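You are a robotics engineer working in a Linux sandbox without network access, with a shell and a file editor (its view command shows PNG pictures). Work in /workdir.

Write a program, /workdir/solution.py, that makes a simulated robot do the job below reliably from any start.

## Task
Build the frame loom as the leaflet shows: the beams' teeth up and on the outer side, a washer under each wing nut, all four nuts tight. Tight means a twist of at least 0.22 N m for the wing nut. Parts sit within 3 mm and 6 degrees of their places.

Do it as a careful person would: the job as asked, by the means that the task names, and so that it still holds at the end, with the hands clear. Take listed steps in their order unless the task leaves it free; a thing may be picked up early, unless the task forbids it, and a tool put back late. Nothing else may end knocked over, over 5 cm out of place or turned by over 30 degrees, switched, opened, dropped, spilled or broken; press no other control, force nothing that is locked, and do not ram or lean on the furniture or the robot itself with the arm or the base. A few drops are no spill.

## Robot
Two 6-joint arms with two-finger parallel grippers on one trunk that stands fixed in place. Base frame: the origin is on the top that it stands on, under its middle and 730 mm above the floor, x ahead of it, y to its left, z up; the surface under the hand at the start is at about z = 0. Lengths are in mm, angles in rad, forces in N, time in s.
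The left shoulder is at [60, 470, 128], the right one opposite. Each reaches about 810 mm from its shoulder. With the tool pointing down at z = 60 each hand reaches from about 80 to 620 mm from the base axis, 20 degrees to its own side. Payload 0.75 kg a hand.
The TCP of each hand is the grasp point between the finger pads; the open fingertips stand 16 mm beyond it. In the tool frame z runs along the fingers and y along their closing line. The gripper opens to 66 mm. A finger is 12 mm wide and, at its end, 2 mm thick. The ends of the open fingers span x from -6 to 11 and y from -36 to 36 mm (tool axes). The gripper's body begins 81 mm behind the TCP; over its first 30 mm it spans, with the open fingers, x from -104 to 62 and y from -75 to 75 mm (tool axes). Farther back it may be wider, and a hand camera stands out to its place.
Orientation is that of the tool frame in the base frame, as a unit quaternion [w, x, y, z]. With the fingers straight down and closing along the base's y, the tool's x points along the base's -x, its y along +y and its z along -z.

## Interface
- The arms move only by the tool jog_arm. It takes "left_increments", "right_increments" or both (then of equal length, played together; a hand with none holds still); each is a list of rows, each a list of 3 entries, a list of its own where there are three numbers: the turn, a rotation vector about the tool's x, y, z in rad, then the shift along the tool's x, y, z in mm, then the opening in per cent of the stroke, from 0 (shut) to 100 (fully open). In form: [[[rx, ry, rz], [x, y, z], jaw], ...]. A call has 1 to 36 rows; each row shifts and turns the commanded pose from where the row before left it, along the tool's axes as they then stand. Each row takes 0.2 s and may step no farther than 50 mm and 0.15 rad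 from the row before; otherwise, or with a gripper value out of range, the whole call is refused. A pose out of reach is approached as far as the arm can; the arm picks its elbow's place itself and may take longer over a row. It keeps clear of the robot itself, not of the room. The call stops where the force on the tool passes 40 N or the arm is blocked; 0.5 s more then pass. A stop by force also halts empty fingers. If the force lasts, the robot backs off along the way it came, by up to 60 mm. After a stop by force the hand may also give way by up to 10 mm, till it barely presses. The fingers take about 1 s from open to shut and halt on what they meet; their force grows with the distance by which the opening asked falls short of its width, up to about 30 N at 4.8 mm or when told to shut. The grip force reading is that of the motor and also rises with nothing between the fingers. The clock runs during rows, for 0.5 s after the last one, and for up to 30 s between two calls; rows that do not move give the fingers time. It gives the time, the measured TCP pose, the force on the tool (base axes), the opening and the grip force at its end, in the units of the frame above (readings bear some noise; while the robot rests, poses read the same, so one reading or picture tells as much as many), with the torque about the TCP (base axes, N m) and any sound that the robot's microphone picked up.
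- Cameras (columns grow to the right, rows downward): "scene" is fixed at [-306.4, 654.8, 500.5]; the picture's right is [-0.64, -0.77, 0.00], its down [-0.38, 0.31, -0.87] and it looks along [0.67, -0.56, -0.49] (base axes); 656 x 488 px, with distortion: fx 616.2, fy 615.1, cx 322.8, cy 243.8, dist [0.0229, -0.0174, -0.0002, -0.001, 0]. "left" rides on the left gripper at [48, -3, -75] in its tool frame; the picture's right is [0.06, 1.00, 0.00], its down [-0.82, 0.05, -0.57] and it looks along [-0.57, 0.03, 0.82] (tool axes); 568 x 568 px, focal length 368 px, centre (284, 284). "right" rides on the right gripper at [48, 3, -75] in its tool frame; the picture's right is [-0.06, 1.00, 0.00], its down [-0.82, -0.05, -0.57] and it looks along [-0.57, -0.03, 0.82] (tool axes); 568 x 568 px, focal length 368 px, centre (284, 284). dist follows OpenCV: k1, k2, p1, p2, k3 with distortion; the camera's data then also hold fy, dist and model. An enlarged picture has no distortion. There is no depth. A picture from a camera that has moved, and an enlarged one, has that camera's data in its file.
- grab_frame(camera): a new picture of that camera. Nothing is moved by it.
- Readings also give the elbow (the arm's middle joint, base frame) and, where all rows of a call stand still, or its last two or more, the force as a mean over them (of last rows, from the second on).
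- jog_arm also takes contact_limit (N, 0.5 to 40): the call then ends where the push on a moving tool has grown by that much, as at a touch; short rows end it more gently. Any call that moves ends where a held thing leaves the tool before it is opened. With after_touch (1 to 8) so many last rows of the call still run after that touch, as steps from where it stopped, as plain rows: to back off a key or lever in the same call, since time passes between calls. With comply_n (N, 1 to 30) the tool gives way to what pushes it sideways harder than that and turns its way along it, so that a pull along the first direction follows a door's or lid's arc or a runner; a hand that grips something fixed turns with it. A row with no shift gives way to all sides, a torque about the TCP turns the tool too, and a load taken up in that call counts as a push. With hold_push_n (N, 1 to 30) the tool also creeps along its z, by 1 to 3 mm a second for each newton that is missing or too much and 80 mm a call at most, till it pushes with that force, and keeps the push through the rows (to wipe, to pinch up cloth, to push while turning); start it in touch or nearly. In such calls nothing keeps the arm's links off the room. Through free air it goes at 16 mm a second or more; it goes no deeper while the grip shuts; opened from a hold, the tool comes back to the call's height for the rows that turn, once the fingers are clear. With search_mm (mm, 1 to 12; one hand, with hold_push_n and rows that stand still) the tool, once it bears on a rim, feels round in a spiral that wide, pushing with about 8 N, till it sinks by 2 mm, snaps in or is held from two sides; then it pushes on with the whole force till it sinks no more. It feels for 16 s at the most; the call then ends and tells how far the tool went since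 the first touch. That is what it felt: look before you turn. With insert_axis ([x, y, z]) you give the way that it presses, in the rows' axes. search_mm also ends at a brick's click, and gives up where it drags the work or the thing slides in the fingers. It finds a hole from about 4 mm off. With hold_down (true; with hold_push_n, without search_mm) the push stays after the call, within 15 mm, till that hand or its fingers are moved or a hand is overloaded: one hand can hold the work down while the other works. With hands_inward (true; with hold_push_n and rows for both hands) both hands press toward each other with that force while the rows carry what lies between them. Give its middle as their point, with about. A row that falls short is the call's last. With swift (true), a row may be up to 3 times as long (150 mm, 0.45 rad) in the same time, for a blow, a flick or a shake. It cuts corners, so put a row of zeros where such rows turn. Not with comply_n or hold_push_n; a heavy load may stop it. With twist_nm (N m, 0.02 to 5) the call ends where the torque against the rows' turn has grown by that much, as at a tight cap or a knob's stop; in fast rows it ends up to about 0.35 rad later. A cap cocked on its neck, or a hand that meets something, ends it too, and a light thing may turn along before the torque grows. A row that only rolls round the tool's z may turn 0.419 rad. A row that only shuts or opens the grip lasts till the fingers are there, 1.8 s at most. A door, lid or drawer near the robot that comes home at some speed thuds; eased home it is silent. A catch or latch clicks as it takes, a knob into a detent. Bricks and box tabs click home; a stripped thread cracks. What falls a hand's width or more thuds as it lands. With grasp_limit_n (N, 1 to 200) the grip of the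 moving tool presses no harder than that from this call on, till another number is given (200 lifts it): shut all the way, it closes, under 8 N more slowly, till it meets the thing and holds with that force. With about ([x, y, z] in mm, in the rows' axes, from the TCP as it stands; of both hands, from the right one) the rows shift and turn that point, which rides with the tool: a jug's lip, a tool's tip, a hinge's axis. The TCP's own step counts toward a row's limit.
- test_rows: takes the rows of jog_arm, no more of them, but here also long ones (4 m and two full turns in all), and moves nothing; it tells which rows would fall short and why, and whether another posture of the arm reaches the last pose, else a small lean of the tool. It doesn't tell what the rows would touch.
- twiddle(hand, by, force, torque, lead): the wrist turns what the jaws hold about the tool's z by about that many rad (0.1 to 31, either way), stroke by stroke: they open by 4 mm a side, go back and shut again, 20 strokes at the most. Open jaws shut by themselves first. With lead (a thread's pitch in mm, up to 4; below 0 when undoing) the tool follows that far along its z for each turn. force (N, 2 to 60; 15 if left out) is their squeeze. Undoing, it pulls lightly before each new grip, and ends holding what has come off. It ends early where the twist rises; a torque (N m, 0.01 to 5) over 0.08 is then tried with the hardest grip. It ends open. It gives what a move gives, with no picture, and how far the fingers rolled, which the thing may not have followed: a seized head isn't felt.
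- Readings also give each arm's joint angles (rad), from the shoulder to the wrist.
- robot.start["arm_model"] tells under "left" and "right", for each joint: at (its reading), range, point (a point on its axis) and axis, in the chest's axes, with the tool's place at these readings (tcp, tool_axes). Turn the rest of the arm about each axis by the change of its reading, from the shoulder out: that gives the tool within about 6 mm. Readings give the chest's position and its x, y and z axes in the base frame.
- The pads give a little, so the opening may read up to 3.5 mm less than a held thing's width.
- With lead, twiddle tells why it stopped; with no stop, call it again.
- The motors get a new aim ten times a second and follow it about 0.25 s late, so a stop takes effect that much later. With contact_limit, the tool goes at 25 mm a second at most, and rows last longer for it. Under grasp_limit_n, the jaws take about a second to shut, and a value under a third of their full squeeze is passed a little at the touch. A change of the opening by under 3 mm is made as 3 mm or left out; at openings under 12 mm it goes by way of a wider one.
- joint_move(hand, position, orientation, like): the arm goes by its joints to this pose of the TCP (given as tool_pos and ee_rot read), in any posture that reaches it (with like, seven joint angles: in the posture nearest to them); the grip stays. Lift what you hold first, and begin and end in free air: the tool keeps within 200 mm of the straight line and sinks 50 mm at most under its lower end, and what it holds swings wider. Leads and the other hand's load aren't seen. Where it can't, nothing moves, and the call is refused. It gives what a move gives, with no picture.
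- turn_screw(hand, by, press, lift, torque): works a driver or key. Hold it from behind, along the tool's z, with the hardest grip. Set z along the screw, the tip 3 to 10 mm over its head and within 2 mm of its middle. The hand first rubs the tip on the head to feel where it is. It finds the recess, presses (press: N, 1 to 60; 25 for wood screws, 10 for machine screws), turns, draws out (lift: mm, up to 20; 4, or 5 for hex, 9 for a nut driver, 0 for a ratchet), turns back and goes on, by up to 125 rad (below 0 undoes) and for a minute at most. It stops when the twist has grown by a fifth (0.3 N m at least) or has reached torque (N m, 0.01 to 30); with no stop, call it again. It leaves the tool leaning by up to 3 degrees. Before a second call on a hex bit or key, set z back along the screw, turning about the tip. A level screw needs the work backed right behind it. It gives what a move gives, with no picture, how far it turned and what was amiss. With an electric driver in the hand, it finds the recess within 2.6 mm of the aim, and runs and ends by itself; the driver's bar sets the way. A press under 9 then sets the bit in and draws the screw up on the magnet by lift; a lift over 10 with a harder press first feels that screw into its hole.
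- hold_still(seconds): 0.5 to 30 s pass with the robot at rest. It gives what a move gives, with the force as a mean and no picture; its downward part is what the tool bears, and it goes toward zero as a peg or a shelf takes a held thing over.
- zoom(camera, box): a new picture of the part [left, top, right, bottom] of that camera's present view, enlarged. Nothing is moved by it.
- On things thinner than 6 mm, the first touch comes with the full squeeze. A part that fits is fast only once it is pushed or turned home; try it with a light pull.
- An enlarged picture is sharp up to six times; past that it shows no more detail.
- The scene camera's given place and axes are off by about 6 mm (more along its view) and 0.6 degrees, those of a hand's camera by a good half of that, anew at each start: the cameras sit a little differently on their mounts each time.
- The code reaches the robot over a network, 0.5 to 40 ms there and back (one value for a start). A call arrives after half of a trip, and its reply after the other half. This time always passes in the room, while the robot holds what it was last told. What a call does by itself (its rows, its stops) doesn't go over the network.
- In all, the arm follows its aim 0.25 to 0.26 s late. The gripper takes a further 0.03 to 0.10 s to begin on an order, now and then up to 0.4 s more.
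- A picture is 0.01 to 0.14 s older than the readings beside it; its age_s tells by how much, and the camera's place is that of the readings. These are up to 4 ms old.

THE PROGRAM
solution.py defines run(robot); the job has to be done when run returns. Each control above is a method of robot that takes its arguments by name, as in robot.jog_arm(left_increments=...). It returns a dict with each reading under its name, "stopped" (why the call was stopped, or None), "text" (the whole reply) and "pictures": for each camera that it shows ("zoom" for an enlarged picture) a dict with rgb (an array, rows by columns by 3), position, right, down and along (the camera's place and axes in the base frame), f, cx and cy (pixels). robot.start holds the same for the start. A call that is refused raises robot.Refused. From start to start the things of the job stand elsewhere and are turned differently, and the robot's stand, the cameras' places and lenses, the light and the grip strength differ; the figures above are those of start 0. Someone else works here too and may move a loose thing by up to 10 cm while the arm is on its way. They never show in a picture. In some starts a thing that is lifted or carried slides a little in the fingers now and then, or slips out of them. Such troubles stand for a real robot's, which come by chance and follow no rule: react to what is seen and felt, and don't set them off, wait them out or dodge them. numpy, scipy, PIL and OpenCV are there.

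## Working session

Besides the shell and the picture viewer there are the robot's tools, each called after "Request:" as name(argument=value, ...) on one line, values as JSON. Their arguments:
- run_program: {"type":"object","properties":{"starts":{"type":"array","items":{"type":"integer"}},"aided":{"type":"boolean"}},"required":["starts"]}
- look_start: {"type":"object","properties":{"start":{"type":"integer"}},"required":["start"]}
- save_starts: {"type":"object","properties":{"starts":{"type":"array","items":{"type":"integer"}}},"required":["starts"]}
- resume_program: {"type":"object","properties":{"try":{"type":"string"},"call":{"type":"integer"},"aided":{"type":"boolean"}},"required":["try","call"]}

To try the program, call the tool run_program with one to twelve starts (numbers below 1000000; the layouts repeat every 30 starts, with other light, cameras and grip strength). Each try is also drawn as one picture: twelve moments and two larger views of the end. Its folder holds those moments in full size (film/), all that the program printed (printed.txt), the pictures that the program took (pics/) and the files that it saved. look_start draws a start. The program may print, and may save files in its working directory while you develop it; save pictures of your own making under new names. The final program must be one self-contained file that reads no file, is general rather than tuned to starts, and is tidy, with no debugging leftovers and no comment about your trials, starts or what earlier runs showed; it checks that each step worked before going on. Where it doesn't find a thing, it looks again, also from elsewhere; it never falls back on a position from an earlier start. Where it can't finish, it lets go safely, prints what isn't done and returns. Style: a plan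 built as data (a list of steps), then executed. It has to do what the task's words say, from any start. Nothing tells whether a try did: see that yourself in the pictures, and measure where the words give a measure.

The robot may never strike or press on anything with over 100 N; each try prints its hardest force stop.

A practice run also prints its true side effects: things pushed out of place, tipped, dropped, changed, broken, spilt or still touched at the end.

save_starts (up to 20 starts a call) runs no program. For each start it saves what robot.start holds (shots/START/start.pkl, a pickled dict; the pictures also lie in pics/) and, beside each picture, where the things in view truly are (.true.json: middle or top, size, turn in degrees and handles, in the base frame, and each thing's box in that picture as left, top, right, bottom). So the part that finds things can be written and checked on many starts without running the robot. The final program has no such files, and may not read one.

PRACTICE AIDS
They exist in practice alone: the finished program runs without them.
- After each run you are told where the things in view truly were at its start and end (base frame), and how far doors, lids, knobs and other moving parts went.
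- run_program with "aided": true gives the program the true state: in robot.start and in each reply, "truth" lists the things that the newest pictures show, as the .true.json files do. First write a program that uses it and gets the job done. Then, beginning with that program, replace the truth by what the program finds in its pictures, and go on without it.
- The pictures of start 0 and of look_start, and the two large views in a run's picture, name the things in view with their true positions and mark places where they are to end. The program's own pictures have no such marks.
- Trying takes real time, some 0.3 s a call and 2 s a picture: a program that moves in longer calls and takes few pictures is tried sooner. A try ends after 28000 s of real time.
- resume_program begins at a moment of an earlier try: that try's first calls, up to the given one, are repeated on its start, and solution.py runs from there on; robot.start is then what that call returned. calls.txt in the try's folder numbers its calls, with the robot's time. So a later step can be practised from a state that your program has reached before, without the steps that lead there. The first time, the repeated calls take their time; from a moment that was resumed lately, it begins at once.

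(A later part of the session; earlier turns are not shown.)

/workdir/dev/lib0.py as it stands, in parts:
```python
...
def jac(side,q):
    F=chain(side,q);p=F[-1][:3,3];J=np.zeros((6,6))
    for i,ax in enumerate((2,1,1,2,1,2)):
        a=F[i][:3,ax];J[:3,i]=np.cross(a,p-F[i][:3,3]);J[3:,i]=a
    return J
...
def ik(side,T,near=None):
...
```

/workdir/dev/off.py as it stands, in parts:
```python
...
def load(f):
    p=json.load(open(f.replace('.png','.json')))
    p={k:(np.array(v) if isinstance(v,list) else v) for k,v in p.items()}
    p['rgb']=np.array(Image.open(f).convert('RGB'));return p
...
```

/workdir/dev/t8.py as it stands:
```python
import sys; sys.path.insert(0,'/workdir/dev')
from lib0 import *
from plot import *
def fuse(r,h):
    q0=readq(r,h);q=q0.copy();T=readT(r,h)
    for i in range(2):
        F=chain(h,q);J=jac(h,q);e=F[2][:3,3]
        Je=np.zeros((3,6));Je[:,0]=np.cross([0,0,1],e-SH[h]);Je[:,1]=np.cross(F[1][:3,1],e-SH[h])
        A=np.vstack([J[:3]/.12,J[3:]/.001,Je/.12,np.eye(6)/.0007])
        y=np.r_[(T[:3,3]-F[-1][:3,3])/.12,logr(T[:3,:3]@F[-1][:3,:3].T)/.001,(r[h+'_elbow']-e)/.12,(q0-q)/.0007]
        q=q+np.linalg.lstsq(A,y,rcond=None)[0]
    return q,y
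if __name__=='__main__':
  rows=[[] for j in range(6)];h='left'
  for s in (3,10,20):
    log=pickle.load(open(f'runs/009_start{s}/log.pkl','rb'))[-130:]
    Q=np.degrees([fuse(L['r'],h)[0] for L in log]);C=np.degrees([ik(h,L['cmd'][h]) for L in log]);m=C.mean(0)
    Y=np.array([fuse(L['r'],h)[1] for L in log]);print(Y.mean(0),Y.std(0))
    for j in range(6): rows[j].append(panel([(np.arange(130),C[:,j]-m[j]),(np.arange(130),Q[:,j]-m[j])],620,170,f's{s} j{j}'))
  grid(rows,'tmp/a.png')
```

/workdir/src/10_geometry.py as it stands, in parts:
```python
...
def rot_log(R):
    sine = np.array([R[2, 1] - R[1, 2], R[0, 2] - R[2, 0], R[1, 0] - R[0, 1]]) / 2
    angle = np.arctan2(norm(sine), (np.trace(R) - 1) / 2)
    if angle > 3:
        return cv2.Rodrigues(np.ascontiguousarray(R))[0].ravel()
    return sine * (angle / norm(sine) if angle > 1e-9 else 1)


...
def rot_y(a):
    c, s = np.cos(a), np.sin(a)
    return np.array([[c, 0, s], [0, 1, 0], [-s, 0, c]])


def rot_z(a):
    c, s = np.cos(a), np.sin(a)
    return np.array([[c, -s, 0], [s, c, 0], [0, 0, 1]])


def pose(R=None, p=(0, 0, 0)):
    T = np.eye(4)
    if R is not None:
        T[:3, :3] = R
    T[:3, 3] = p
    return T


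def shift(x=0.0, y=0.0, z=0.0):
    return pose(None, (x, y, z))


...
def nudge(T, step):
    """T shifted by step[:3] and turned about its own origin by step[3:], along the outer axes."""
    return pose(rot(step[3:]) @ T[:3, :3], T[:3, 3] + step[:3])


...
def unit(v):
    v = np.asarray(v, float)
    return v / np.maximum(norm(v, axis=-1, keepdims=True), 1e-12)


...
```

View /workdir/tmp/a.jpg

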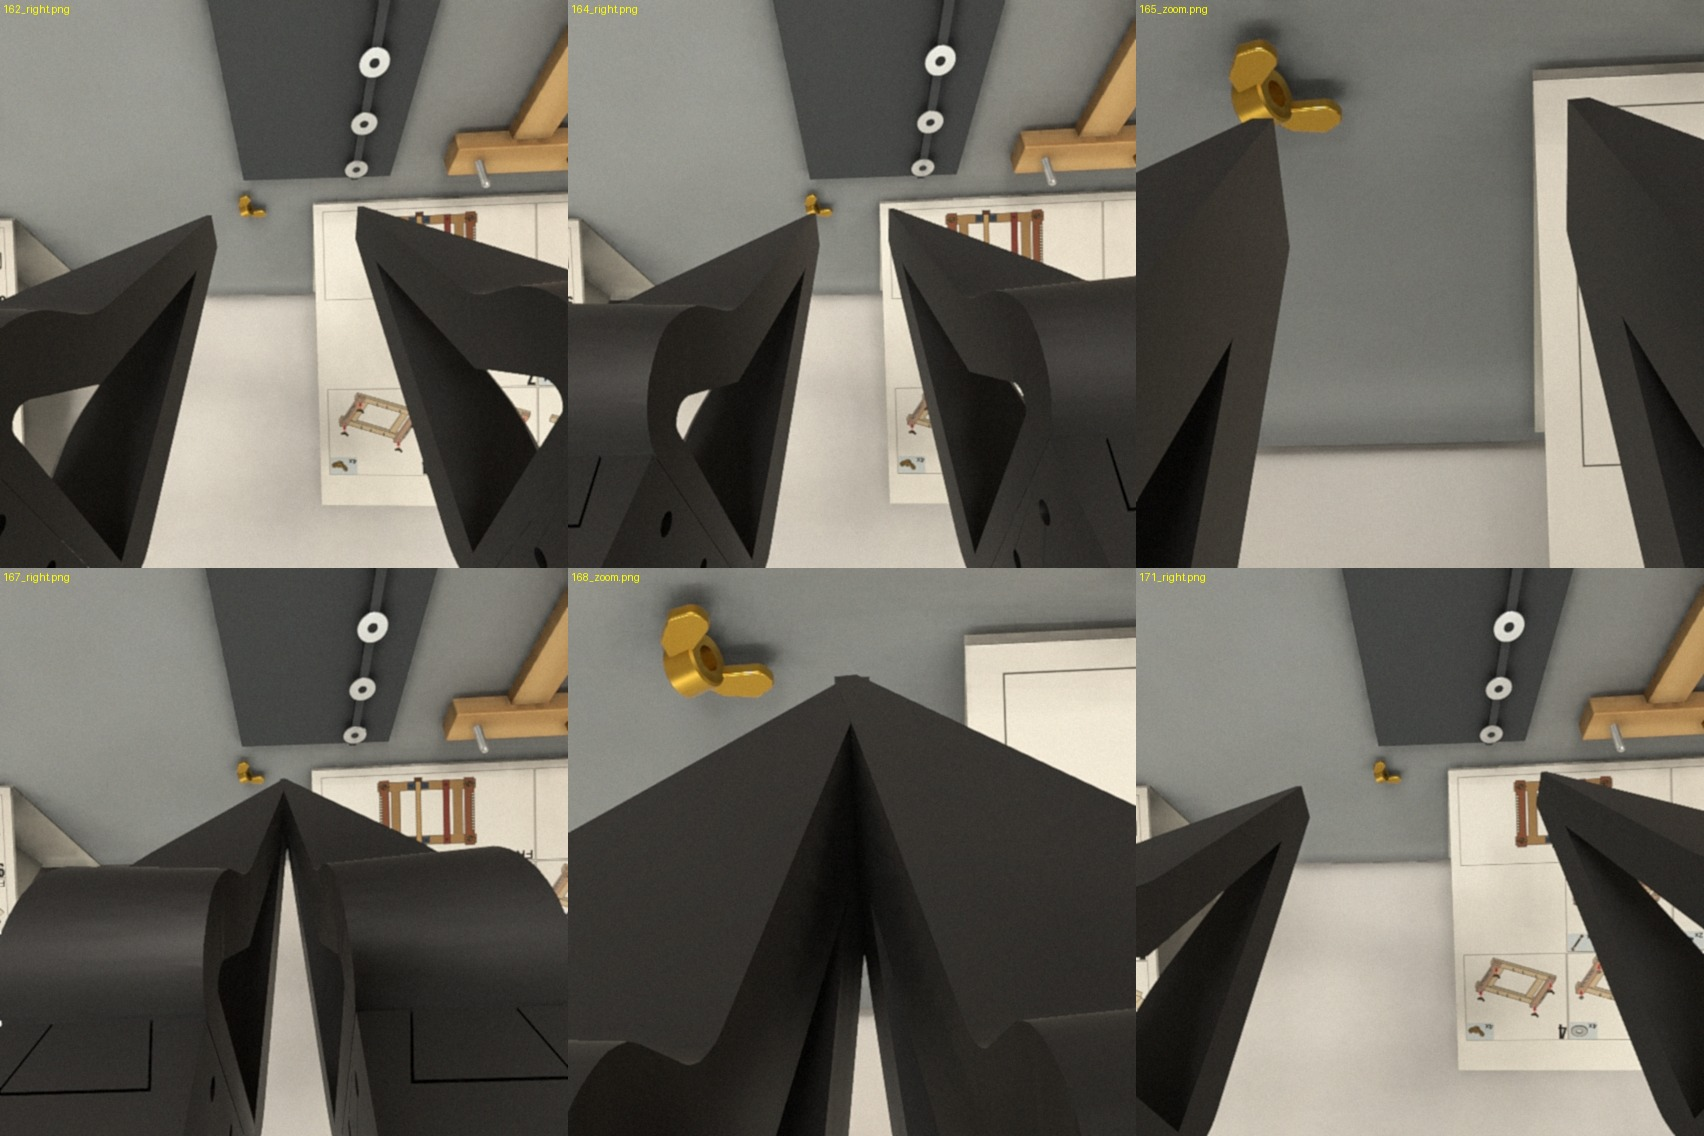

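```bash
cd /workdir; python dev/t8.py; cat dev/plot.py
```

```text
[ 0.04 -0.06 -0.08  0.07 -0.45  0.49 -0.38  0.22 -0.22 -0.16  0.21  0.16 -0.18  0.28  0.34] [0.69 0.67 0.67 0.74 0.76 0.68 1.92 2.2  2.1  1.02 1.03 0.77 0.73 0.64 0.48]
[-0.12 -0.02 -0.09 -0.02 -0.72  0.51  0.29  0.17 -0.54 -0.25 -0.12  0.13  0.04  0.34  0.35] [0.53 0.5  0.73 0.7  0.71 0.61 1.52 2.33 3.25 0.67 1.08 0.71 0.55 0.59 0.43]
[-0.09 -0.09 -0.01  0.05 -0.55  0.47  0.04  0.34 -0.91 -0.27 -0.16  0.24  0.04  0.27  0.33] [0.58 0.61 0.87 0.77 0.7  0.67 1.96 2.19 2.43 0.94 1.04 0.9  0.6  0.55 0.47]
import numpy as np,cv2
from PIL import Image
def panel(series,w=600,h=200,title='',lines=True):
    im=np.full((h,w,3),255,np.uint8);cols=[(200,0,0),(0,0,200),(0,150,0),(200,120,0),(0,0,0),(150,0,150)]
    xs=np.concatenate([s[0] for s in series]);ys=np.concatenate([s[1] for s in series])
    x0,x1,y0,y1=xs.min(),xs.max(),ys.min(),ys.max()+1e-9
    f=lambda x,y:(int(5+(x-x0)/(x1-x0)*(w-10)),int(h-5-(y-y0)/(y1-y0)*(h-10)))
    if y0<0<y1: cv2.line(im,f(x0,0),f(x1,0),(200,200,200))
    for s,c in zip(series,cols):
        P=[f(x,y) for x,y in zip(*s)]
        if lines: cv2.polylines(im,[np.array(P)],False,c,1,cv2.LINE_AA)
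        for p in P: cv2.circle(im,p,1,c,-1)
    cv2.putText(im,f'{title} x[{x0:.2f},{x1:.2f}] y[{y0:.2f},{y1:.2f}]',(5,12),0,.4,(0,0,0));cv2.rectangle(im,(0,0),(w-1,h-1),(0,0,0));return im
def grid(rows,f): Image.fromarray(np.vstack([np.hstack(r) for r in rows])).save(f)
```

View /workdir/tmp/a.png

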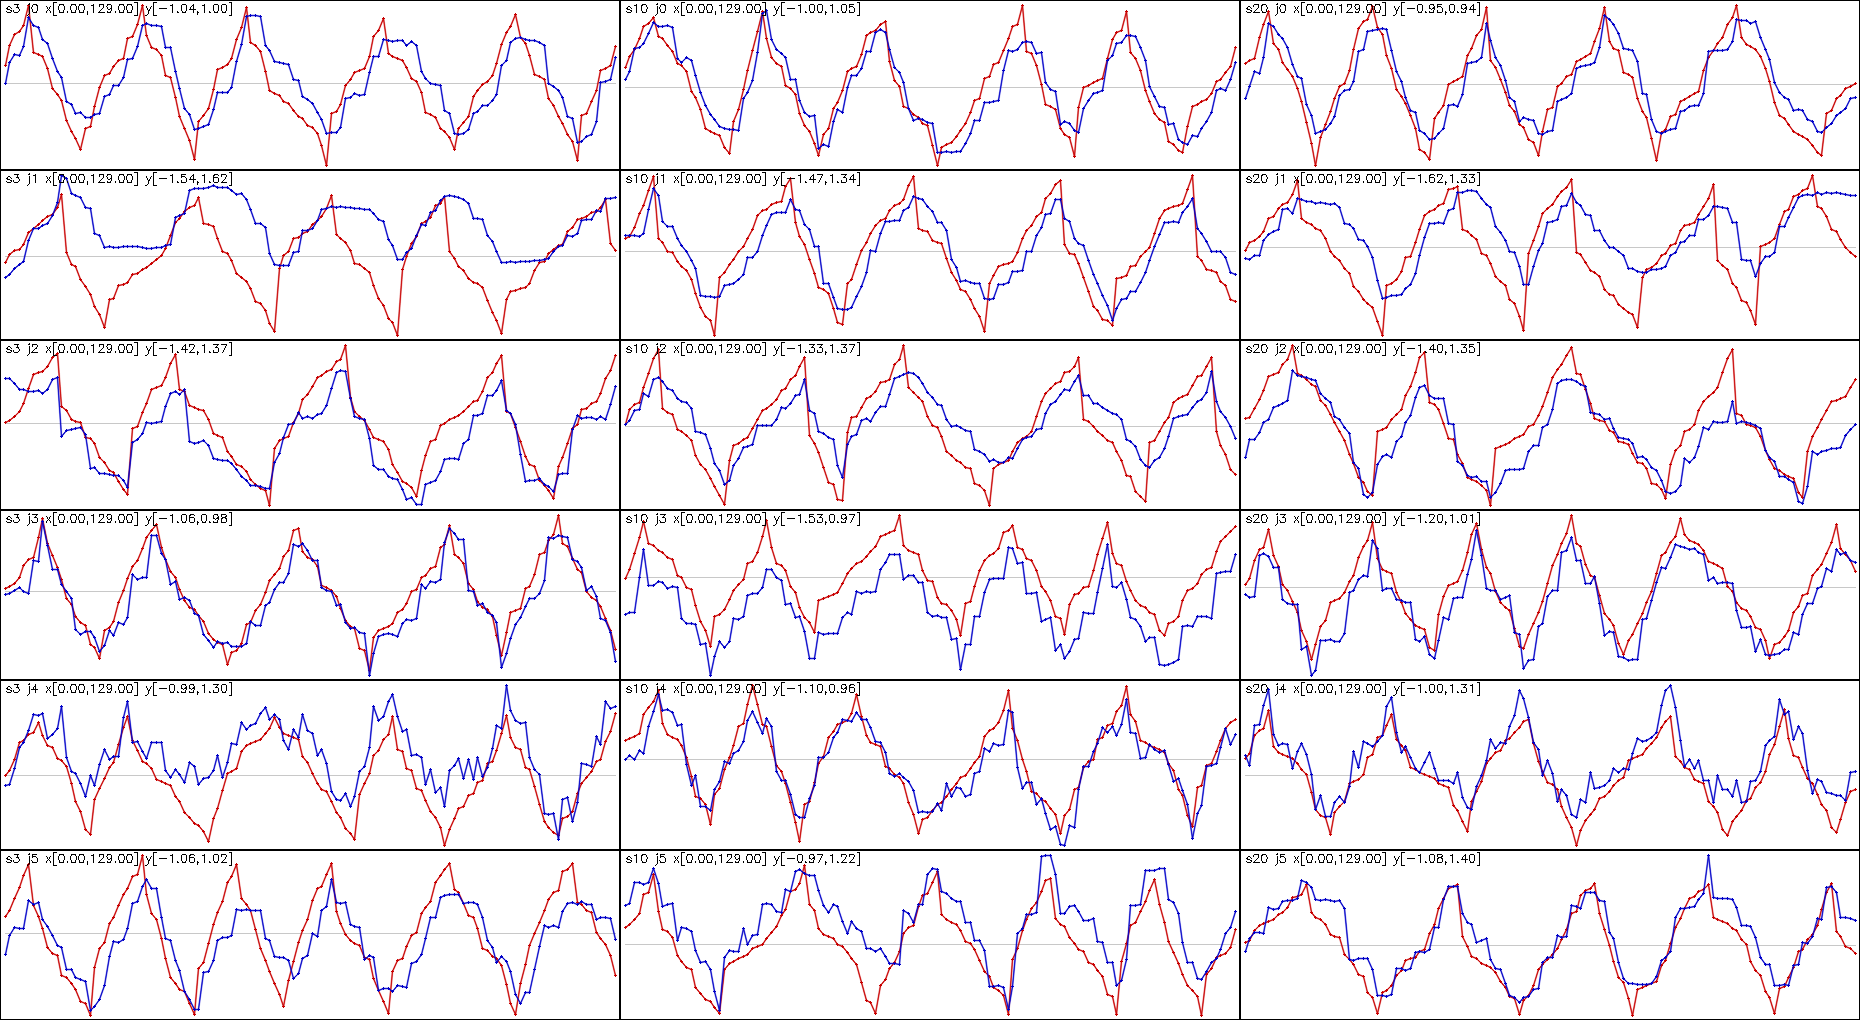

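```bash
cd /workdir; cat > dev/t12.py <<'E'
import sys; sys.path.insert(0,'/workdir/dev')
from lib0 import *
from t8 import fuse
h='left'
for s in (3,10,20):
    log=pickle.load(open(f'runs/009_start{s}/log.pkl','rb'))[-130:]
    Q=np.array([fuse(L['r'],h)[0] for L in log]);C=np.array([ik(h,L['cmd'][h]) for L in log])
    J=jac(h,C.mean(0));J[:3]/=1000
    print(s,np.degrees(C.mean(0)))
    for name,sl in (('1row',slice(2,65)),('3row',slice(66,130))):
        k=np.arange(130)[sl]
        for j in (3,4):
            o=[0,3,5] if j==3 else [1,2,4]
            y=np.degrees(Q[k,j]-C[k,j]);out=[]
            for nm,X in (('seed meas',C[k]-Q[k-1]),('seed cmd',C[k]-C[k-1]),('now',np.delete(C[k]-Q[k],j,1) if 0 else (C[k]-Q[k])*(np.arange(6)!=j))):
                A=np.c_[np.ones(len(k)),np.degrees(X[:,o]),np.sign(Q[k,j]-Q[k-1,j])]
                x=np.linalg.lstsq(A,y,rcond=None)[0];out.append(f'{nm} {x} {np.std(y-A@x):.3f}')
            print('  ',name,j,'sd %.3f'%y.std(),' | '.join(out))
    for w,lam in ((1,.05),(.3,.05),(.1,.05),(.3,.02),(.1,.02),(.2,.1)):
        W=np.diag([1,1,1,w,w,w]);A=(W@J).T@(W@J);M=np.linalg.solve(A+lam**2*np.eye(6),A)-np.eye(6)
        print('     w',w,lam,M[3,[0,3,5]],M[4,[1,2,4]])
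E
python dev/t12.py
```

```text
3 [-42.62  34.77  63.3   -0.01  82.12 -42.62]
   1row 3 sd 0.163 seed meas [-0.05 -0.09 -0.57  0.09  0.07] 0.103 | seed cmd [-0.11 -0.03 -0.67  0.12  0.02] 0.126 | now [-0.14 -0.14  0.    0.15 -0.  ] 0.160
   1row 4 sd 0.264 seed meas [ 0.07  0.01 -0.15 -0.88  0.15] 0.128 | seed cmd [ 0.29 -0.15 -0.4  -0.65  0.08] 0.217 | now [ 0.09 -0.1   0.62  0.    0.06] 0.188
   3row 3 sd 0.169 seed meas [-0.03 -0.15 -0.54 -0.11  0.04] 0.115 | seed cmd [-0.08  0.04 -0.62 -0.09  0.01] 0.132 | now [-0.09  0.38  0.    0.19 -0.04] 0.141
   3row 4 sd 0.206 seed meas [ 0.16 -0.01 -0.04 -0.55  0.16] 0.135 | seed cmd [ 0.34 -0.13 -0.2  -0.4   0.11] 0.169 | now [ 0.21 -0.03  0.35  0.    0.06] 0.168
     w 1 0.05 [ 0. -0.  0.] [-0.02  0.06 -0.04]
     w 0.3 0.05 [ 0.01 -0.03  0.01] [-0.04  0.1  -0.09]
     w 0.1 0.05 [ 0.07 -0.19  0.08] [-0.14  0.25 -0.28]
     w 0.3 0.02 [ 0. -0.  0.] [-0.01  0.02 -0.02]
     w 0.1 0.02 [ 0.01 -0.04  0.02] [-0.05  0.08 -0.09]
     w 0.2 0.1 [ 0.07 -0.19  0.07] [-0.12  0.26 -0.3 ]
10 [-30.25  -8.48 127.19   0.06  61.37 -30.24]
   1row 3 sd 0.160 seed meas [-0.31 -0.12 -0.39 -0.02  0.07] 0.105 | seed cmd [-0.5  -0.16 -0.46  0.04  0.04] 0.125 | now [-0.41 -0.22 -0.    0.3   0.02] 0.140
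   1row 4 sd 0.183 seed meas [-0.    0.01 -0.02 -0.67  0.08] 0.102 | seed cmd [-0.   -0.08 -0.09 -0.49  0.01] 0.150 | now [ 0.01 -0.19 -0.01  0.   -0.04] 0.162
   3row 3 sd 0.153 seed meas [-0.29  0.05 -0.38  0.06  0.08] 0.117 | seed cmd [-0.48  0.07 -0.48  0.09  0.06] 0.126 | now [-0.39 -0.12  0.    0.3   0.02] 0.136
   3row 4 sd 0.153 seed meas [-0.05 -0.06  0.02 -0.55  0.09] 0.111 | seed cmd [-0.12 -0.05 -0.05 -0.48  0.05] 0.135 | now [-0.12 -0.04  0.06  0.    0.02] 0.148
     w 1 0.05 [ 0. -0.  0.] [ 0.01  0.02 -0.04]
     w 0.3 0.05 [ 0.02 -0.03  0.03] [-0.    0.03 -0.06]
     w 0.1 0.05 [ 0.11 -0.19  0.16] [-0.09  0.12 -0.2 ]
     w 0.3 0.02 [ 0.   -0.01  0.01] [-0.    0.01 -0.01]
     w 0.1 0.02 [ 0.03 -0.05  0.05] [-0.02  0.03 -0.04]
     w 0.2 0.1 [ 0.09 -0.19  0.15] [-0.04  0.14 -0.26]
20 [-32.91  13.71  99.16   0.03  67.27 -32.92]
   1row 3 sd 0.196 seed meas [-0.11 -0.07 -0.46 -0.    0.07] 0.138 | seed cmd [-0.2  -0.   -0.78  0.06  0.07] 0.151 | now [-0.15 -0.1   0.    0.4  -0.03] 0.170
   1row 4 sd 0.156 seed meas [ 0.1  -0.02 -0.06 -0.48  0.12] 0.112 | seed cmd [ 0.16 -0.11 -0.14 -0.27  0.07] 0.130 | now [ 0.16 -0.02 -0.01  0.    0.05] 0.146
   3row 3 sd 0.130 seed meas [-0.11 -0.01 -0.44 -0.01  0.06] 0.101 | seed cmd [-0.19 -0.03 -0.46 -0.02  0.04] 0.111 | now [-0.2   0.19 -0.   -0.12  0.01] 0.120
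   3row 4 sd 0.193 seed meas [ 0.05 -0.05 -0.01 -0.72  0.13] 0.136 | seed cmd [ 0.25 -0.1  -0.1  -0.49  0.04] 0.171 | now [ 0.16 -0.06  0.25  0.    0.05] 0.168
     w 1 0.05 [ 0. -0.  0.] [-0.    0.03 -0.03]
     w 0.3 0.05 [ 0.01 -0.03  0.02] [-0.02  0.05 -0.07]
     w 0.1 0.05 [ 0.08 -0.19  0.13] [-0.1   0.17 -0.25]
     w 0.3 0.02 [ 0.   -0.01  0.  ] [-0.    0.01 -0.01]
     w 0.1 0.02 [ 0.02 -0.04  0.03] [-0.03  0.04 -0.06]
     w 0.2 0.1 [ 0.08 -0.2   0.12] [-0.08  0.19 -0.28]
```

```bash
cd /workdir; cat > src/20_shapes.py <<'E'


# ---------------------------------------------------------------- shapes

WOOD, STEEL, BRASS, BEAM, TOOTH, RED, BLUE, CAP, HOLE, DARK, SLATE, PAPER = range(12)
EDGE, SIDE, RIM = range(3)


def rectangle(x0, x1, y0, y1, z):
    return np.array([[x0, y0, z], [x1, y0, z], [x1, y1, z], [x0, y1, z]], float)


class Shape:
    """A part made of convex solids, with its edges sampled into points."""

    def __init__(self, step):
        self.step, self.rows, self.solids, self.corners, self.stuffs = step, [], [], [], []

    def add(self, X, along, n1, n2, radius, stuff, kind, length):
        extra = np.tile([radius, stuff, kind, length, len(self.solids)], (len(X), 1))
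        self.rows.append(np.hstack([*np.broadcast_arrays(X, along, n1, n2), extra]))

    def line(self, a, b, n1, n2, radius, stuff, kind):
        n = max(1, int(round(norm(b - a) / self.step)))
        X = a + np.outer((np.arange(n) + 0.5) / n, b - a)
        self.add(X, unit(b - a), n1, n2, radius, stuff, kind, norm(b - a) / n)

    def loft(self, low, high, stuff, bevel=0.0, edges=True):
        """The solid between two polygons with equally many corners."""
        corners, n = np.vstack([low, high]), len(low)
        faces = [[i, (i + 1) % n, n + (i + 1) % n, n + i] for i in range(n)] + [range(n), range(n, 2 * n)]
        middles = np.array([corners[f].mean(0) for f in faces])
        normals = unit([np.cross(corners[f], np.roll(corners[f], -1, 0)).sum(0) for f in faces])
        normals *= np.sign(dot(normals, middles - corners.mean(0)))[:, None]
        for i in range(n * edges):
            j = (i + 1) % n
            for a, b, f, g in ((i, j, i, n), (n + i, n + j, i, n + 1), (j, n + j, i, j)):
                inward = -bevel * (normals[f] + normals[g]) / (1 + normals[f] @ normals[g])
                trim = bevel * unit(corners[b] - corners[a]) / 2
                self.line(corners[a] + inward + trim, corners[b] + inward - trim,
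                          normals[f], normals[g], bevel, stuff, EDGE)
        self.solids.append(np.c_[normals, dot(normals, middles)])
        self.corners.append(corners)
        self.stuffs.append(stuff)

    def box(self, x, y, length, width, z0, z1, stuff, bevel=0.0):
        span = x - length / 2, x + length / 2, y - width / 2, y + width / 2
        self.loft(rectangle(*span, z0), rectangle(*span, z1), stuff, bevel)

    def plate(self, outline, thickness, stuff, bevel=0.0):
        """An outline in x and z, given a thickness in y."""
        low, high = (np.insert(np.array(outline, float), 1, s * thickness / 2, axis=1) for s in (-1, 1))
        self.loft(low, high, stuff, bevel)

    def ring(self, x, y, r, z, up, stuff, kind, bevel=0.0):
        n = max(24, int(2 * np.pi * r / self.step))
        a = np.arange(n) * 2 * np.pi / n
        out = np.c_[np.cos(a), np.sin(a), 0 * a]
        self.add(out * r + [x, y, z], np.cross(EZ, out), -out if kind == RIM else out,
                 up * EZ, bevel, stuff, kind, 2 * np.pi * r / n)

    def post(self, x, y, r, z0, z1, stuff, bevel=0.0, loose=False):
        for side in (1, -1):
            self.line(np.array([x, y, z0 + bevel]), np.array([x, y, z1 - bevel]), side * EX, EX, r, stuff, SIDE)
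        self.ring(x, y, r - bevel, z1 - bevel, 1, stuff, EDGE, bevel)
        if loose:
            self.ring(x, y, r - bevel, z0 + bevel, -1, stuff, EDGE, bevel)
        a = np.arange(10) * np.pi / 5
        low = np.c_[x + r * np.cos(a), y + r * np.sin(a), 0 * a + z0]
        self.loft(low, low + (z1 - z0) * EZ, stuff, edges=False)

    def hole(self, x, y, r, z0, z1, stuff=HOLE):
        self.ring(x, y, r, z0, -1, stuff, RIM)
        self.ring(x, y, r, z1, 1, stuff, RIM)

    def done(self):
        rows = np.vstack(self.rows)
        self.X, self.t, self.n1, self.n2 = (rows[:, i:i + 3] for i in (0, 3, 6, 9))
        self.radius, self.length = rows[:, 12], rows[:, 15]
        self.stuff, self.kind, self.owner = (rows[:, i].astype(int) for i in (13, 14, 16))
        self.owner[self.kind == RIM] = -1
        self.lot = (np.arange(len(rows)) * 0.6180339887) % 1
        self.planes = np.zeros((len(self.solids), max(map(len, self.solids)), 4)) + [0, 0, 0, 1e3]
        for i, planes in enumerate(self.solids):
            self.planes[i, :len(planes)] = planes
        self.middles = np.array([c.mean(0) for c in self.corners])
        self.spans = np.array([norm(c - c.mean(0), axis=1).max() for c in self.corners])
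        self.tips = np.vstack(self.corners)
        self.middle = (self.tips.min(0) + self.tips.max(0)) / 2
        self.size = norm(self.tips - self.middle, axis=1).max()
        self.skin = np.vstack([self.tips, self.X[(self.kind != RIM) & (self.lot < self.length / 4)]])
        return self

    def outline(self, eye, chosen=slice(None)):
        """Points on the contour as seen from eye, their outward directions, and which of them show."""
        X, t, n1, n2, kind = (a[chosen] for a in (self.X, self.t, self.n1, self.n2, self.kind))
        view = unit(eye - X)
        f1, f2 = dot(n1, view), dot(n2, view)
        out = unit(np.cross(t, view))
        outward = np.where((kind == RIM)[:, None], n1, n1 + n2)
        out *= np.where(kind == SIDE, dot(n1, n2), np.sign(dot(out, outward)))[:, None]
        shows = np.where(kind == EDGE, f1 * f2 < 0, (kind == SIDE) | (f2 > 0.25))
        return X + out * self.radius[chosen, None], out, shows

    def hides(self, eye, points, owner=None, margin=0.0):
        """Which of the points lie behind or within this shape, seen from eye."""
        ray, off = points - eye, self.middles - eye
        near = dot(off, off) - (unit(ray) @ off.T) ** 2 < (self.spans + 2 * margin) ** 2
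        if owner is not None:
            near &= owner[:, None] != np.arange(len(off))
        i, k = np.nonzero(near)
        planes = self.planes[k]
        room = planes[..., 3] + margin - planes[..., :3] @ eye
        speed = dot(planes[..., :3], ray[i, None])
        meet = room / np.where(speed == 0, 1e-12, speed)
        enter = np.where(speed < 0, meet, 0).max(1, initial=0)
        leave = np.where(speed >= 0, meet, 1).min(1, initial=1)
        hidden = np.zeros(len(points), bool)
        hidden[i[leave - enter > 1e-4]] = True
        return hidden

    def distance(self, points, most):
        """About how near the nearest of the points comes to this shape, up to most."""
        points = points[((points > self.tips.min(0) - most) & (points < self.tips.max(0) + most)).all(1)]
        i, k = np.nonzero(norm(points[:, None] - self.middles, axis=2) < self.spans + most)
        planes = self.planes[k]
        return (dot(planes[..., :3], points[i, None]) - planes[..., 3]).max(1).min(initial=most)
E
cat > dev/parts0.py <<'E'
def frame_shape(P):
    s=Shape(1.0)
    for y in (-85,85):
        s.box(0,y,300,P['W'],0,P['H'],WOOD,P['bev'])
        for x in (-130,130): s.post(x,y,P['br'],P['H'],P['bh'],STEEL,.5)
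        for x in (P['p0'],P['p1'],P['p2']): s.post(x,y,P['pr'],P['H'],P['ph'],BRASS,.5)
    for x in (-95,95): s.box(x,0,P['cw'],150,0,P['ch'],WOOD,P['bev'])
    return s.done()
def beam_shape(P):
    s=Shape(1.0);s.box(0,0,P['W'],P['L'],0,P['H'],BEAM,P['bev'])
    for y in (-85,85): s.hole(0,y,P['hr'],0,P['H'])
    for i in range(-6,7): s.box(P['tx'],P['pitch']*i,P['tw'],P['tl'],P['H'],P['th'],TOOTH,.6)
    return s.done()
def stick_shape(P):
    s=Shape(1.0);s.box(0,0,P['W'],P['L'],0,P['H'],RED,P['bev'])
    for y in (-85,85): s.hole(0,y,P['hr'],0,P['H'])
    return s.done()
def bar_shape(P):
    s=Shape(1.0);s.box(0,0,P['W'],2*P['c0'],P['cw']/2-P['H']/2,P['cw']/2+P['H']/2,WOOD,P['bev'])
    for y in (-1,1): s.box(0,y*(P['c0']+P['c1'])/2,P['cw'],P['c1']-P['c0'],0,P['cw'],CAP,P['cb'])
    return s.done()
def block_shape(P):
    s=Shape(.5);s.box(0,0,P['L'],P['W'],0,P['b'],BLUE,P['bev']);s.box(0,0,2*P['o'],P['W'],P['b']-2,P['f'],BLUE,P['bev'])
    for g in (-1,1):
        s.plate([(g*x,z) for x,z in ((P['i'],P['f']-2),(P['o'],P['f']-2),(P['o'],P['H']),(P['i2'],P['H']),(P['i'],P['h2']))],P['W'],BLUE,P['bev'])
        s.hole(g*P['hx'],0,P['hr'],0,P['b'])
    return s.done()
def nut_shape(P):
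    s=Shape(.25);s.post(0,0,P['r'],0,P['h'],BRASS,P['bev'],True)
    for g in (-1,1): s.plate([(g*P[f'x{i}'],P[f'z{i}']) for i in range(7)],P['t'],BRASS,P['wb'])
    return s.done()
def washer_shape(P):
    s=Shape(.25);s.post(0,0,P['r'],0,P['h'],STEEL,.1,True);s.hole(0,0,P['hr'],0,P['h']);return s.done()
def board_shape(P):
    s=Shape(1.);s.box(0,0,P['W'],P['L'],0,P['H'],SLATE,P['bev']);s.box(P['rx'],0,P['rw'],P['rl'],P['H'],16,SLATE,.3);return s.done()
def finger_shape(P):
    s=Shape(.5);s.loft(rectangle(P['x0'],P['x1'],P['y0'],P['y1'],P['z']),rectangle(P['X0'],P['X1'],P['Y0'],P['Y1'],-24),DARK);return s.done()
PAR=dict(frame=dict(W=28,H=18,bev=1.2,br=2.85,bh=45,p0=-60,p1=2,p2=48,pr=2.85,ph=31.5,cw=28,ch=12),
 beam=dict(W=30,L=210,H=15,bev=1.2,hr=3.5,tx=10,pitch=9,tw=6,tl=5,th=23),
 stick=dict(W=20,L=200,H=9,bev=1,hr=3.5),bar=dict(W=18,H=18,c0=97,c1=111,cw=24,bev=1,cb=1),
 block=dict(L=64,W=20,b=8,o=16,f=18,i=9.5,i2=12,h2=36,H=40,bev=.8,hx=23,hr=3.5),
 nut=dict(r=7,h=9,bev=.6,t=3,wb=.5,x0=5,z0=3,x1=13,z1=6,x2=17.5,z2=12,x3=17.2,z3=16,x4=14,z4=18,x5=10,z5=17,x6=5,z6=9),
 washer=dict(r=9,h=1.6,hr=3.3),board=dict(W=130,L=170,H=8,bev=1,rx=-32,rw=5,rl=160),
 finger=dict(x0=-6,x1=6,y0=-1,y1=1,z=16,X0=-12,X1=14,Y0=2,Y1=22))
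def S(k,**o): return globals()[k+'_shape']({**PAR[k],**o})
E
cat > src/40_arm.py <<'E'


# ---------------------------------------------------------------- arms

LIMITS = np.array([[-3.05, -1.815, 0.035, -3.05, -1.83, -3.05], [3.05, 1.222, 3.107, 3.05, 2.2, 3.05]])
LINKS = [(0, 0, 0), (0, 0, 0), (59.55, 0, 300), (0, 0, 200), (0, 0, 100), (0, 0, 199.8)]
UPPER, FORE, HAND = np.hypot(59.55, 300), 300.0, 199.8
STROKE = 66.0
# how far off the base, the joint zeros, the camera mount and the sag of three joints may be
DOUBTS = np.r_[6, 6, 3, 0.012, 0.012, 0.02, rad([2, 2, 2, 4, 3, 4]), 4, 4, 4, [0.006] * 3, [0.01] * 3]


class Stopped(Exception):
    """A move ended before its last row."""


def forward(q):
    """The tool's pose, from the shoulder."""
    R, p = np.eye(3), np.zeros(3)
    for angle, link, turn in zip(q, LINKS, (rot_z, rot_y, rot_y, rot_z, rot_y, rot_z)):
        p = p + R @ link
        R = R @ turn(angle)
    return pose(R, p)


def backward(T):
    """The joint angles for a pose of the tool, or None beyond reach."""
    x, y, z = T[:3, 3] - HAND * T[:3, 2]
    cosine = (x * x + y * y + z * z - UPPER ** 2 - FORE ** 2) / (2 * UPPER * FORE)
    if abs(cosine) > 1:
        return None
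    bend, kink = np.arccos(cosine), np.arctan2(LINKS[2][0], LINKS[2][2])
    waist = np.arctan2(y, x)
    lean = np.arctan2(np.hypot(x, y), z) - np.arctan2(FORE * np.sin(bend), UPPER + FORE * cosine) - kink
    M = (rot_z(waist) @ rot_y(lean + bend + kink)).T @ T[:3, :3]
    return np.array([waist, lean, bend + kink, np.arctan2(M[1, 2], M[0, 2]),
                     np.arccos(np.clip(M[2, 2], -1, 1)), np.arctan2(M[2, 1], -M[2, 0])])


def from_quaternion(wxyz):
    w, v = wxyz[0], np.array(wxyz[1:])
    return rot(unit(v) * 2 * np.arctan2(norm(v), w))


def camera_pose(picture):
    u, _, v = np.linalg.svd(np.array([picture['right'], picture['down'], picture['along']]).T)
    return pose(u @ v, picture['position'])


def between(A, B, pace, turn=0.12):
    """Poses along the straight way from A to B."""
    step = gap(A, B)
    n = int(max(1, np.ceil(norm(step[:3]) / pace), np.ceil(norm(step[3:]) / turn)))
    return [nudge(A, step * i / n) for i in range(1, n + 1)]


class Arm:
    """Moves one arm. Poses are true ones, as far as the calibration in self.errors tells."""

    def __init__(self, robot, side):
        self.robot, self.side = robot, side
        start = robot.start
        self.shoulder = shift(*np.add(start['arm_model'][side]['point'][1], start['chest position']))
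        self.errors = np.zeros(len(DOUBTS))
        self.note(start)
        self.given_mount = inv(self.shoulder @ forward(self.q)) @ camera_pose(start['pictures'][side])
        self.aim, self.bias, self.jaw = self.q.copy(), np.zeros(6), STROKE

    def note(self, reply):
        read = pose(from_quaternion(reply[self.side + '_ee_rot']), reply[self.side + '_tool_pos'])
        self.q = self.joints_of(read)
        self.opening, self.twist = reply[self.side + '_opening'], np.array(reply[self.side + '_torque'])

    def joints_of(self, read):
        return backward(inv(self.shoulder) @ read)

    @property
    def base(self):
        return nudge(self.shoulder, self.errors[:6])

    @property
    def mount(self):
        return nudge(self.given_mount, self.errors[12:18])

    @property
    def tool(self):
        return self.tool_at(self.q)

    def offsets(self, q):
        fore = np.sin(q[1] + q[2])
        sag = self.errors[18:] * [(np.sin(q[1] + 0.2) + fore) / 2, fore, np.sin(q[1] + q[2] + q[4])]
        return self.errors[6:12] + [0, sag[0], sag[1], 0, sag[2], 0]

    def tool_at(self, q):
        return self.base @ forward(q + self.offsets(q))

    def solve(self, T):
        """The joint readings at which the tool truly stands at T, or None."""
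        true = backward(inv(self.base) @ T)
        if true is None:
            return None
        q = true - self.offsets(true - self.offsets(true))
        return q if ((q > LIMITS[0]) & (q < LIMITS[1])).all() else None

    @staticmethod
    def friction(q):
        """How far each joint trails its aim while it moves."""
        load = (np.sin(q[1] + 0.2) + np.sin(q[1] + q[2])) / 2
        return rad([0.2, 0.15 + 0.5 * load, 0.33, 0.08, 0.05, 0.25])

    def send(self, aims, jaws, **options):
        """Plays one row for each of the aims, which are joint angles."""
        last, rows = forward(self.aim), []
        for aim, jaw in zip(aims, jaws):
            T = forward(aim)
            for part in between(last, T, 49, 0.148):
                step = inv(last) @ part
                rows.append([rot_log(step[:3, :3]).tolist(), step[:3, 3].tolist(), 100 * jaw / STROKE])
                last = part
        self.aim, self.jaw = aims[-1], jaws[-1]
        self.play(rows, **options)

    def play(self, rows, **options):
        for i in range(0, len(rows), 36):
            reply = self.robot.jog_arm(**{self.side + '_increments': rows[i:i + 36]}, **options)
            self.note(reply)
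            if reply['stopped']:
                self.aim, self.bias = self.q.copy(), np.zeros(6)
                raise Stopped(reply['stopped'])

    def follow(self, path, jaw=None, learn=True):
        """Runs through joint angles, leading each joint by its friction."""
        before = self.q
        heading, aims = np.zeros(6), []
        for q, last in zip(path, [before] + path[:-1]):
            heading = np.clip(heading + (q - last) / rad(0.06), -1, 1)
            aims.append(q + self.bias + heading * self.friction(q))
        self.send(aims, [self.jaw if jaw is None else jaw] * len(aims))
        if learn:
            moved = np.clip((self.q - before) / rad(0.1), -1, 1) if len(path) == 1 else heading
            band = self.friction(self.q)
            lag = self.aim - self.q
            self.bias = np.where(abs(moved) == 1, lag - moved * band,
                                 np.clip(self.bias, lag - 0.7 * band, lag + 0.7 * band))

    def line(self, T, pace=30.0, jaw=None, learn=True):
        path = [self.solve(P) for P in between(self.tool, T, pace)]
        if any(q is None for q in path):
            raise Stopped('the way leads out of reach')
        self.follow(path, jaw, learn)

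    def swing(self, q, pace=40.0, jaw=None):
        """Goes to the joint angles q with all joints turning evenly."""
        n = max(len(between(forward(self.q), forward(q), pace)), int(abs(q - self.q).max() / 0.14) + 1)
        self.follow([self.q + (q - self.q) * i / n for i in range(1, n + 1)], jaw)

    def grip(self, jaw, **options):
        self.send([self.aim], [jaw], **options)
E
cat > dev/t13.py <<'E'
import pickle
for f in ('10_geometry','20_shapes','40_arm'): exec(open(f'/workdir/src/{f}.py').read())
np.set_printoptions(precision=3,suppress=True,linewidth=160)
class R: pass
for h in ('left','right'):
    M=[];N=[]
    for s in range(30):
        r=R();r.start=pickle.load(open(f'shots/{s}/start.pkl','rb'));a=Arm(r,h);M.append(a.given_mount)
        q=np.delete(np.array(r.start['arm_model'][h]['at']),2)*([-1,1,1,-1,1,-1] if h=='left' else 1)
        N.append(inv(a.shoulder@forward(q))@camera_pose(r.start['pictures'][h]))
    for X in (M,N):
        G=np.array([gap(X[0],m) for m in X]);print(nudge(X[0],G.mean(0)),G.std(0)*[1,1,1,57,57,57])
print(r.start['pictures']['left']['position'],r.start['pictures']['left']['right'],r.start['left_ee_rot'],r.start['left_tool_pos'])
E
python dev/t13.py
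```

```text
[[  0.06   -0.817  -0.574  48.307]
 [  0.998   0.049   0.034  -2.814]
 [  0.     -0.575   0.818 -74.554]
 [  0.      0.      0.      1.   ]] [0.799 0.744 0.149 0.06  0.07  0.052]
[[  0.061  -0.816  -0.575  48.292]
 [  0.998   0.05    0.035  -2.776]
 [  0.     -0.576   0.818 -74.506]
 [  0.      0.      0.      1.   ]] [0.785 0.736 0.171 0.051 0.052 0.042]
[[ -0.06   -0.817  -0.574  47.974]
 [  0.998  -0.049  -0.034   2.828]
 [ -0.     -0.575   0.818 -74.609]
 [  0.      0.      0.      1.   ]] [0.31  0.199 0.409 0.077 0.069 0.067]
[[ -0.06   -0.816  -0.575  47.898]
 [  0.998  -0.049  -0.035   2.969]
 [  0.     -0.576   0.818 -74.544]
 [  0.      0.      0.      1.   ]] [0.358 0.161 0.362 0.052 0.056 0.044]
[263.9 161.9 351.8] [-0.057  0.998  0.016] [-0.007, 0.002, 1.0, 0.008] [312.0, 165.8, 276.6]
```

```bash
cd /workdir; cat > dev/t13.py <<'E'
import pickle
for f in ('10_geometry','20_shapes','40_arm'): exec(open(f'/workdir/src/{f}.py').read())
np.set_printoptions(precision=4,suppress=True,linewidth=160)
class R: pass
for h in ('left','right'):
    for s in range(30):
        r=R();r.start=pickle.load(open(f'shots/{s}/start.pkl','rb'));a=Arm(r,h);print(a.given_mount[:3,3].round(1),end='')
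    print()
    for s in (3,10,20):
        log=pickle.load(open(f'runs/007_start{s}/log.pkl','rb'));M=[]
        for L in log:
            if L['kind']=='grab' and L['h']==h:
                r=L['last'];M.append(inv(pose(from_quaternion(r[h+'_ee_rot']),r[h+'_tool_pos']))@camera_pose(L['r']['pics'][h]))
        G=np.array([gap(M[0],m) for m in M]);T=nudge(M[0],np.median(G,0));print(s,T[:3,3],T[:3,:3].T.ravel(),G.std(0)*[1,1,1,57,57,57])
E
python dev/t13.py
```

```text
[ 46.9  -3.2 -74.6][ 48.1  -1.7 -74.5][ 48.8  -1.8 -74.4][ 49.2  -2.7 -74.7][ 48.7  -2.3 -74.8][ 49.2  -1.9 -74.7][ 47.4  -3.4 -74.6][ 48.4  -2.  -74.7][ 47.   -3.5 -74.6][ 49.3  -3.3 -74.3][ 48.9  -3.7 -74.4][ 49.3  -2.7 -74.2][ 47.5  -3.6 -74.6][ 46.9  -3.1 -74.7][ 48.3  -3.5 -74.7][ 48.5  -2.  -74.6][ 47.1  -3.8 -74.8][ 49.1  -3.6 -74.5][ 48.9  -3.9 -74.6][ 47.7  -1.7 -74.5][ 48.5  -1.8 -74.7][ 47.9  -3.7 -74.6][ 48.3  -2.2 -74.5][ 49.   -3.2 -74.7][ 48.   -3.9 -74.5][ 47.5  -2.1 -74.4][ 49.4  -2.4 -74.4][ 47.2  -2.6 -74.8][ 48.8  -2.  -74.5][ 49.1  -2.9 -74.6]
3 [ 48.5498  -3.2249 -74.5802] [ 0.0599  0.9982  0.0007 -0.8169  0.0494 -0.5747 -0.5737  0.0339  0.8184] [0.2605 0.5489 0.2622 0.0462 0.04   0.0471]
10 [ 48.7959  -3.7642 -74.5317] [ 0.0582  0.9983 -0.0003 -0.8167  0.0474 -0.5752 -0.5742  0.0337  0.818 ] [0.872  0.4843 0.2967 0.043  0.0454 0.0461]
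20 [ 48.6283  -2.3628 -74.6684] [ 0.0597  0.9982 -0.0003 -0.8174  0.0487 -0.574  -0.573   0.0345  0.8188] [0.4976 0.6743 0.1874 0.0679 0.0381 0.0409]
[ 47.8   2.6 -74.7][ 48.    3.  -74.7][ 48.2   2.9 -74.8][ 48.1   2.9 -74.8][ 48.    2.5 -74.9][ 48.    2.7 -74.7][ 47.6   3.  -74.7][ 48.1   2.8 -74.8][ 47.6   2.7 -74.6][ 48.2   2.8 -74.7][ 48.2   2.7 -74.5][ 48.2   2.9 -74.7][ 47.7   3.1 -74.6][ 48.1   3.  -74.8][ 48.1   2.8 -74.7][ 48.1   3.1 -74.8][ 47.8   2.7 -74.8][ 47.9   2.8 -74.7][ 47.    2.4 -72.7][ 48.1   2.9 -74.6][ 48.2   2.7 -74.4][ 47.1   2.4 -73.7][ 48.    2.7 -74.8][ 48.2   2.8 -74.7][ 47.8   2.6 -74.9][ 48.1   2.9 -74.8][ 48.4   3.  -74.8][ 48.    3.1 -74.7][ 48.3   3.1 -74.6][ 48.3   3.  -74.8]
3 [ 48.0167   2.9193 -74.6073] [-0.0598  0.9982 -0.     -0.8169 -0.0489 -0.5747 -0.5737 -0.0344  0.8184] [0.1742 0.1803 0.1768 0.0553 0.0394 0.0338]
10 [ 48.0645   2.9967 -74.7287] [-0.061   0.9981  0.0005 -0.8166 -0.0496 -0.575  -0.5739 -0.0355  0.8181] [0.1148 0.1848 0.1482 0.0499 0.0349 0.0391]
20 [ 47.9972   2.966  -74.6045] [-0.0601  0.9982 -0.0012 -0.8169 -0.0499 -0.5746 -0.5736 -0.0335  0.8185] [0.167  0.1769 0.1263 0.0476 0.0575 0.0358]
```

```bash
cd /workdir; cat > dev/t13.py <<'E'
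import pickle
for f in ('10_geometry','20_shapes','40_arm'): exec(open(f'/workdir/src/{f}.py').read())
np.set_printoptions(precision=2,suppress=True,linewidth=160)
h='left';sh=shift(60,470,128.1)
for s in (10,):
        log=pickle.load(open(f'runs/007_start{s}/log.pkl','rb'));M=[]
        for L in log:
            if L['kind']=='grab' and L['h']==h:
                r=L['last'];T=pose(from_quaternion(r[h+'_ee_rot']),r[h+'_tool_pos']);C=camera_pose(L['r']['pics'][h]);m=inv(T)@C
                q=np.delete(np.array(r[h+'_joint angles']),2)*[-1,1,1,-1,1,-1];F=sh@forward(q)
                print(L['n'],r['clock'],deg(q).round(0),m[:3,3]-[48,-2.9,-74.65],'fk',(inv(F)@C)[:3,3]-[48,-2.9,-74.65],L['r']['pics'][h].get('age_s'))
E
python dev/t13.py; cat runs/007_start10/pics/003_left.json
```

```text
3 5.0 [-45. -19. 126.   1.  58.   3.] [ 0.07 -1.14  0.16] fk [ 0.23 -1.13  0.29] 0.093
5 7.2 [-24.  19.  74. -16.  89.  57.] [-0.41 -1.23  0.48] fk [-0.42 -1.22  1.06] 0.074
7 10.5 [-55. -28. 120.   8.  78. -67.] [ 1.35 -0.26  0.04] fk [ 1.46 -0.61 -0.55] 0.085
9 14.0 [-31.   6.  88.  15.  90.  55.] [-0.75 -1.16 -0.25] fk [-0.55 -1.25 -0.42] 0.096
11 15.1 [-32.   6.  88.  16.  89.  55.] [-0.72 -1.05  0.1 ] fk [-0.3  -1.13  0.13] 0.079
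13 16.2 [-32.   6.  88.  15.  91.  55.] [-0.41 -1.17  0.06] fk [-0.19 -0.96 -0.37] 0.097
15 19.4 [-57.  -1. 105.  -7.  83. -56.] [ 1.09 -0.65  0.23] fk [ 1.22 -0.91  0.04] 0.075
17 22.1 [-41.  22.  58.   7. 101.  29.] [-0.29 -1.1  -0.17] fk [-0.27 -1.3   0.2 ] 0.088
19 23.8 [-33.  -5.  97.   2.  87.  31.] [-0.06 -1.49 -0.05] fk [-0.18 -1.54  0.03] 0.07
21 26.9 [-68.  12.  93.   3.  66. -90.] [ 1.23 -0.13 -0.04] fk [ 1.04 -0.22  0.29] 0.082
23 28.0 [-68.  12.  93.   2.  66. -89.] [ 1.22 -0.14  0.4 ] fk [ 1.43 -0.15  0.55] 0.089
25 29.2 [-67.  12.  93.   0.  65. -88.] [ 1.26 -0.07  0.09] fk [ 1.18 -0.13 -0.58] 0.073
27 31.9 [-45.  -5. 122.  -0.  61.   5.] [ 0.01 -1.33  0.25] fk [-0.04 -1.31  0.27] 0.086
29 33.8 [-39.  19.  71.  13.  98.  41.] [-0.33 -1.43 -0.14] fk [-0.61 -1.38 -0.16] 0.101
31 36.7 [-70.  11.  98.  10.  76. -72.] [ 1.26 -1.02 -0.29] fk [ 1.66 -1.03  0.03] 0.09
33 38.2 [-74.  20.  86.  10.  74. -56.] [ 0.88 -1.16 -0.42] fk [ 0.65 -1.    0.28] 0.082
35 39.4 [-75.  21.  84.  12.  73. -55.] [ 0.64 -1.16  0.08] fk [ 0.77 -1.13 -0.13] 0.099
37 40.5 [-75.  21.  84.  10.  74. -56.] [ 0.69 -1.04 -0.23] fk [ 0.48 -0.94 -0.36] 0.083
39 42.8 [-68.  23.  68.   5.  99. -97.] [1.22 0.07 0.2 ] fk [ 0.88 -0.17  0.5 ] 0.074
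41 44.1 [-69.  24.  71.   1.  93. -97.] [ 1.49 -0.27  0.08] fk [ 1.42 -0.02  0.07] 0.09
43 48.7 [-39.  20.  84.   4.  69.  69.] [-1.25 -0.96  0.05] fk [-1.18 -0.55  0.45] 0.098
45 53.0 [-37.  17.  94. -18.  73. -46.] [ 1.28 -0.17  0.61] fk [1.25 0.11 0.45] 0.084
47 54.1 [-37.  17.  94. -18.  73. -47.] [ 1.11 -0.03  0.53] fk [ 1.09 -0.02  0.39] 0.091
49 55.2 [-37.  17.  95. -18.  72. -46.] [ 0.95 -0.22  0.35] fk [ 0.95 -0.11  1.16] 0.084
51 57.8 [-58.   5.  93.  -1.  83. -18.] [ 0.32 -1.4   0.23] fk [ 0.23 -1.47  0.18] 0.074
53 59.5 [-67.  14.  85.   4.  89. -49.] [ 0.87 -0.79  0.28] fk [ 1.21 -1.12 -0.08] 0.09
55 60.8 [-67.  10.  89.   0.  78. -50.] [ 0.96 -0.63  0.13] fk [ 1.12 -0.71  0.45] 0.083
57 62.1 [-70.  10.  90.  12.  80. -53.] [ 0.64 -0.98 -0.23] fk [ 0.89 -1.25 -0.18] 0.09
59 63.3 [-71.  10.  91.  13.  81. -54.] [ 0.72 -1.24 -0.02] fk [ 0.93 -1.26 -0.01] 0.083
61 64.4 [-70.  10.  90.  11.  81. -53.] [ 0.92 -1.22  0.15] fk [ 0.78 -1.09  0.04] 0.1
63 65.9 [-71.  23.  79.   2.  87. -41.] [ 0.56 -1.19  0.43] fk [ 0.32 -1.18  0.59] 0.083
65 68.6 [-39.  27.  65. -16.  98. -73.] [1.22 0.12 0.41] fk [ 0.63 -0.32  1.1 ] 0.096
67 72.5 [-37.  16.  69.   1. 106.  44.] [-0.28 -0.88  0.25] fk [-0.08 -0.84 -0.29] 0.072
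69 74.5 [-19.   8.  77.  -4.  96.  93.] [-1.45 -0.79  0.47] fk [-1.37 -0.74  0.63] 0.087
71 75.6 [-19.   8.  76.  -3.  96.  93.] [-1.28 -0.85  0.19] fk [-1.19 -1.19 -0.13] 0.071
73 76.7 [-19.  10.  73.  -3.  97.  94.] [-1.21 -0.92  0.45] fk [-1.2  -0.79  0.64] 0.078
75 81.4 [-50.   6.  84. -19.  98. -87.] [1.08 0.37 0.24] fk [ 1.04 -0.07  0.55] 0.096
77 86.5 [-32.  18.  78. -12.  90.  95.] [-1.09 -0.28  0.63] fk [-1.13 -0.3   0.75] 0.079
80 93.0 [-61.   5.  92.  23.  71. -66.] [ 1.09 -0.66 -0.21] fk [ 0.99 -0.72  0.12] 0.069
82 95.3 [-61.   5.  92.  23.  71. -66.] [ 1.1  -0.56 -0.43] fk [ 1.15 -0.59  0.38] 0.093
85 97.5 [-61.   6.  92.  23.  72. -66.] [ 1.2  -0.58 -0.47] fk [ 0.89 -0.57 -0.5 ] 0.07
88 100.2 [-61.   6.  92.  23.  71. -66.] [ 1.17 -0.8  -0.52] fk [ 1.12 -0.86 -0.46] 0.07cat: runs/007_start10/pics/003_left.json: No such file or directory
```

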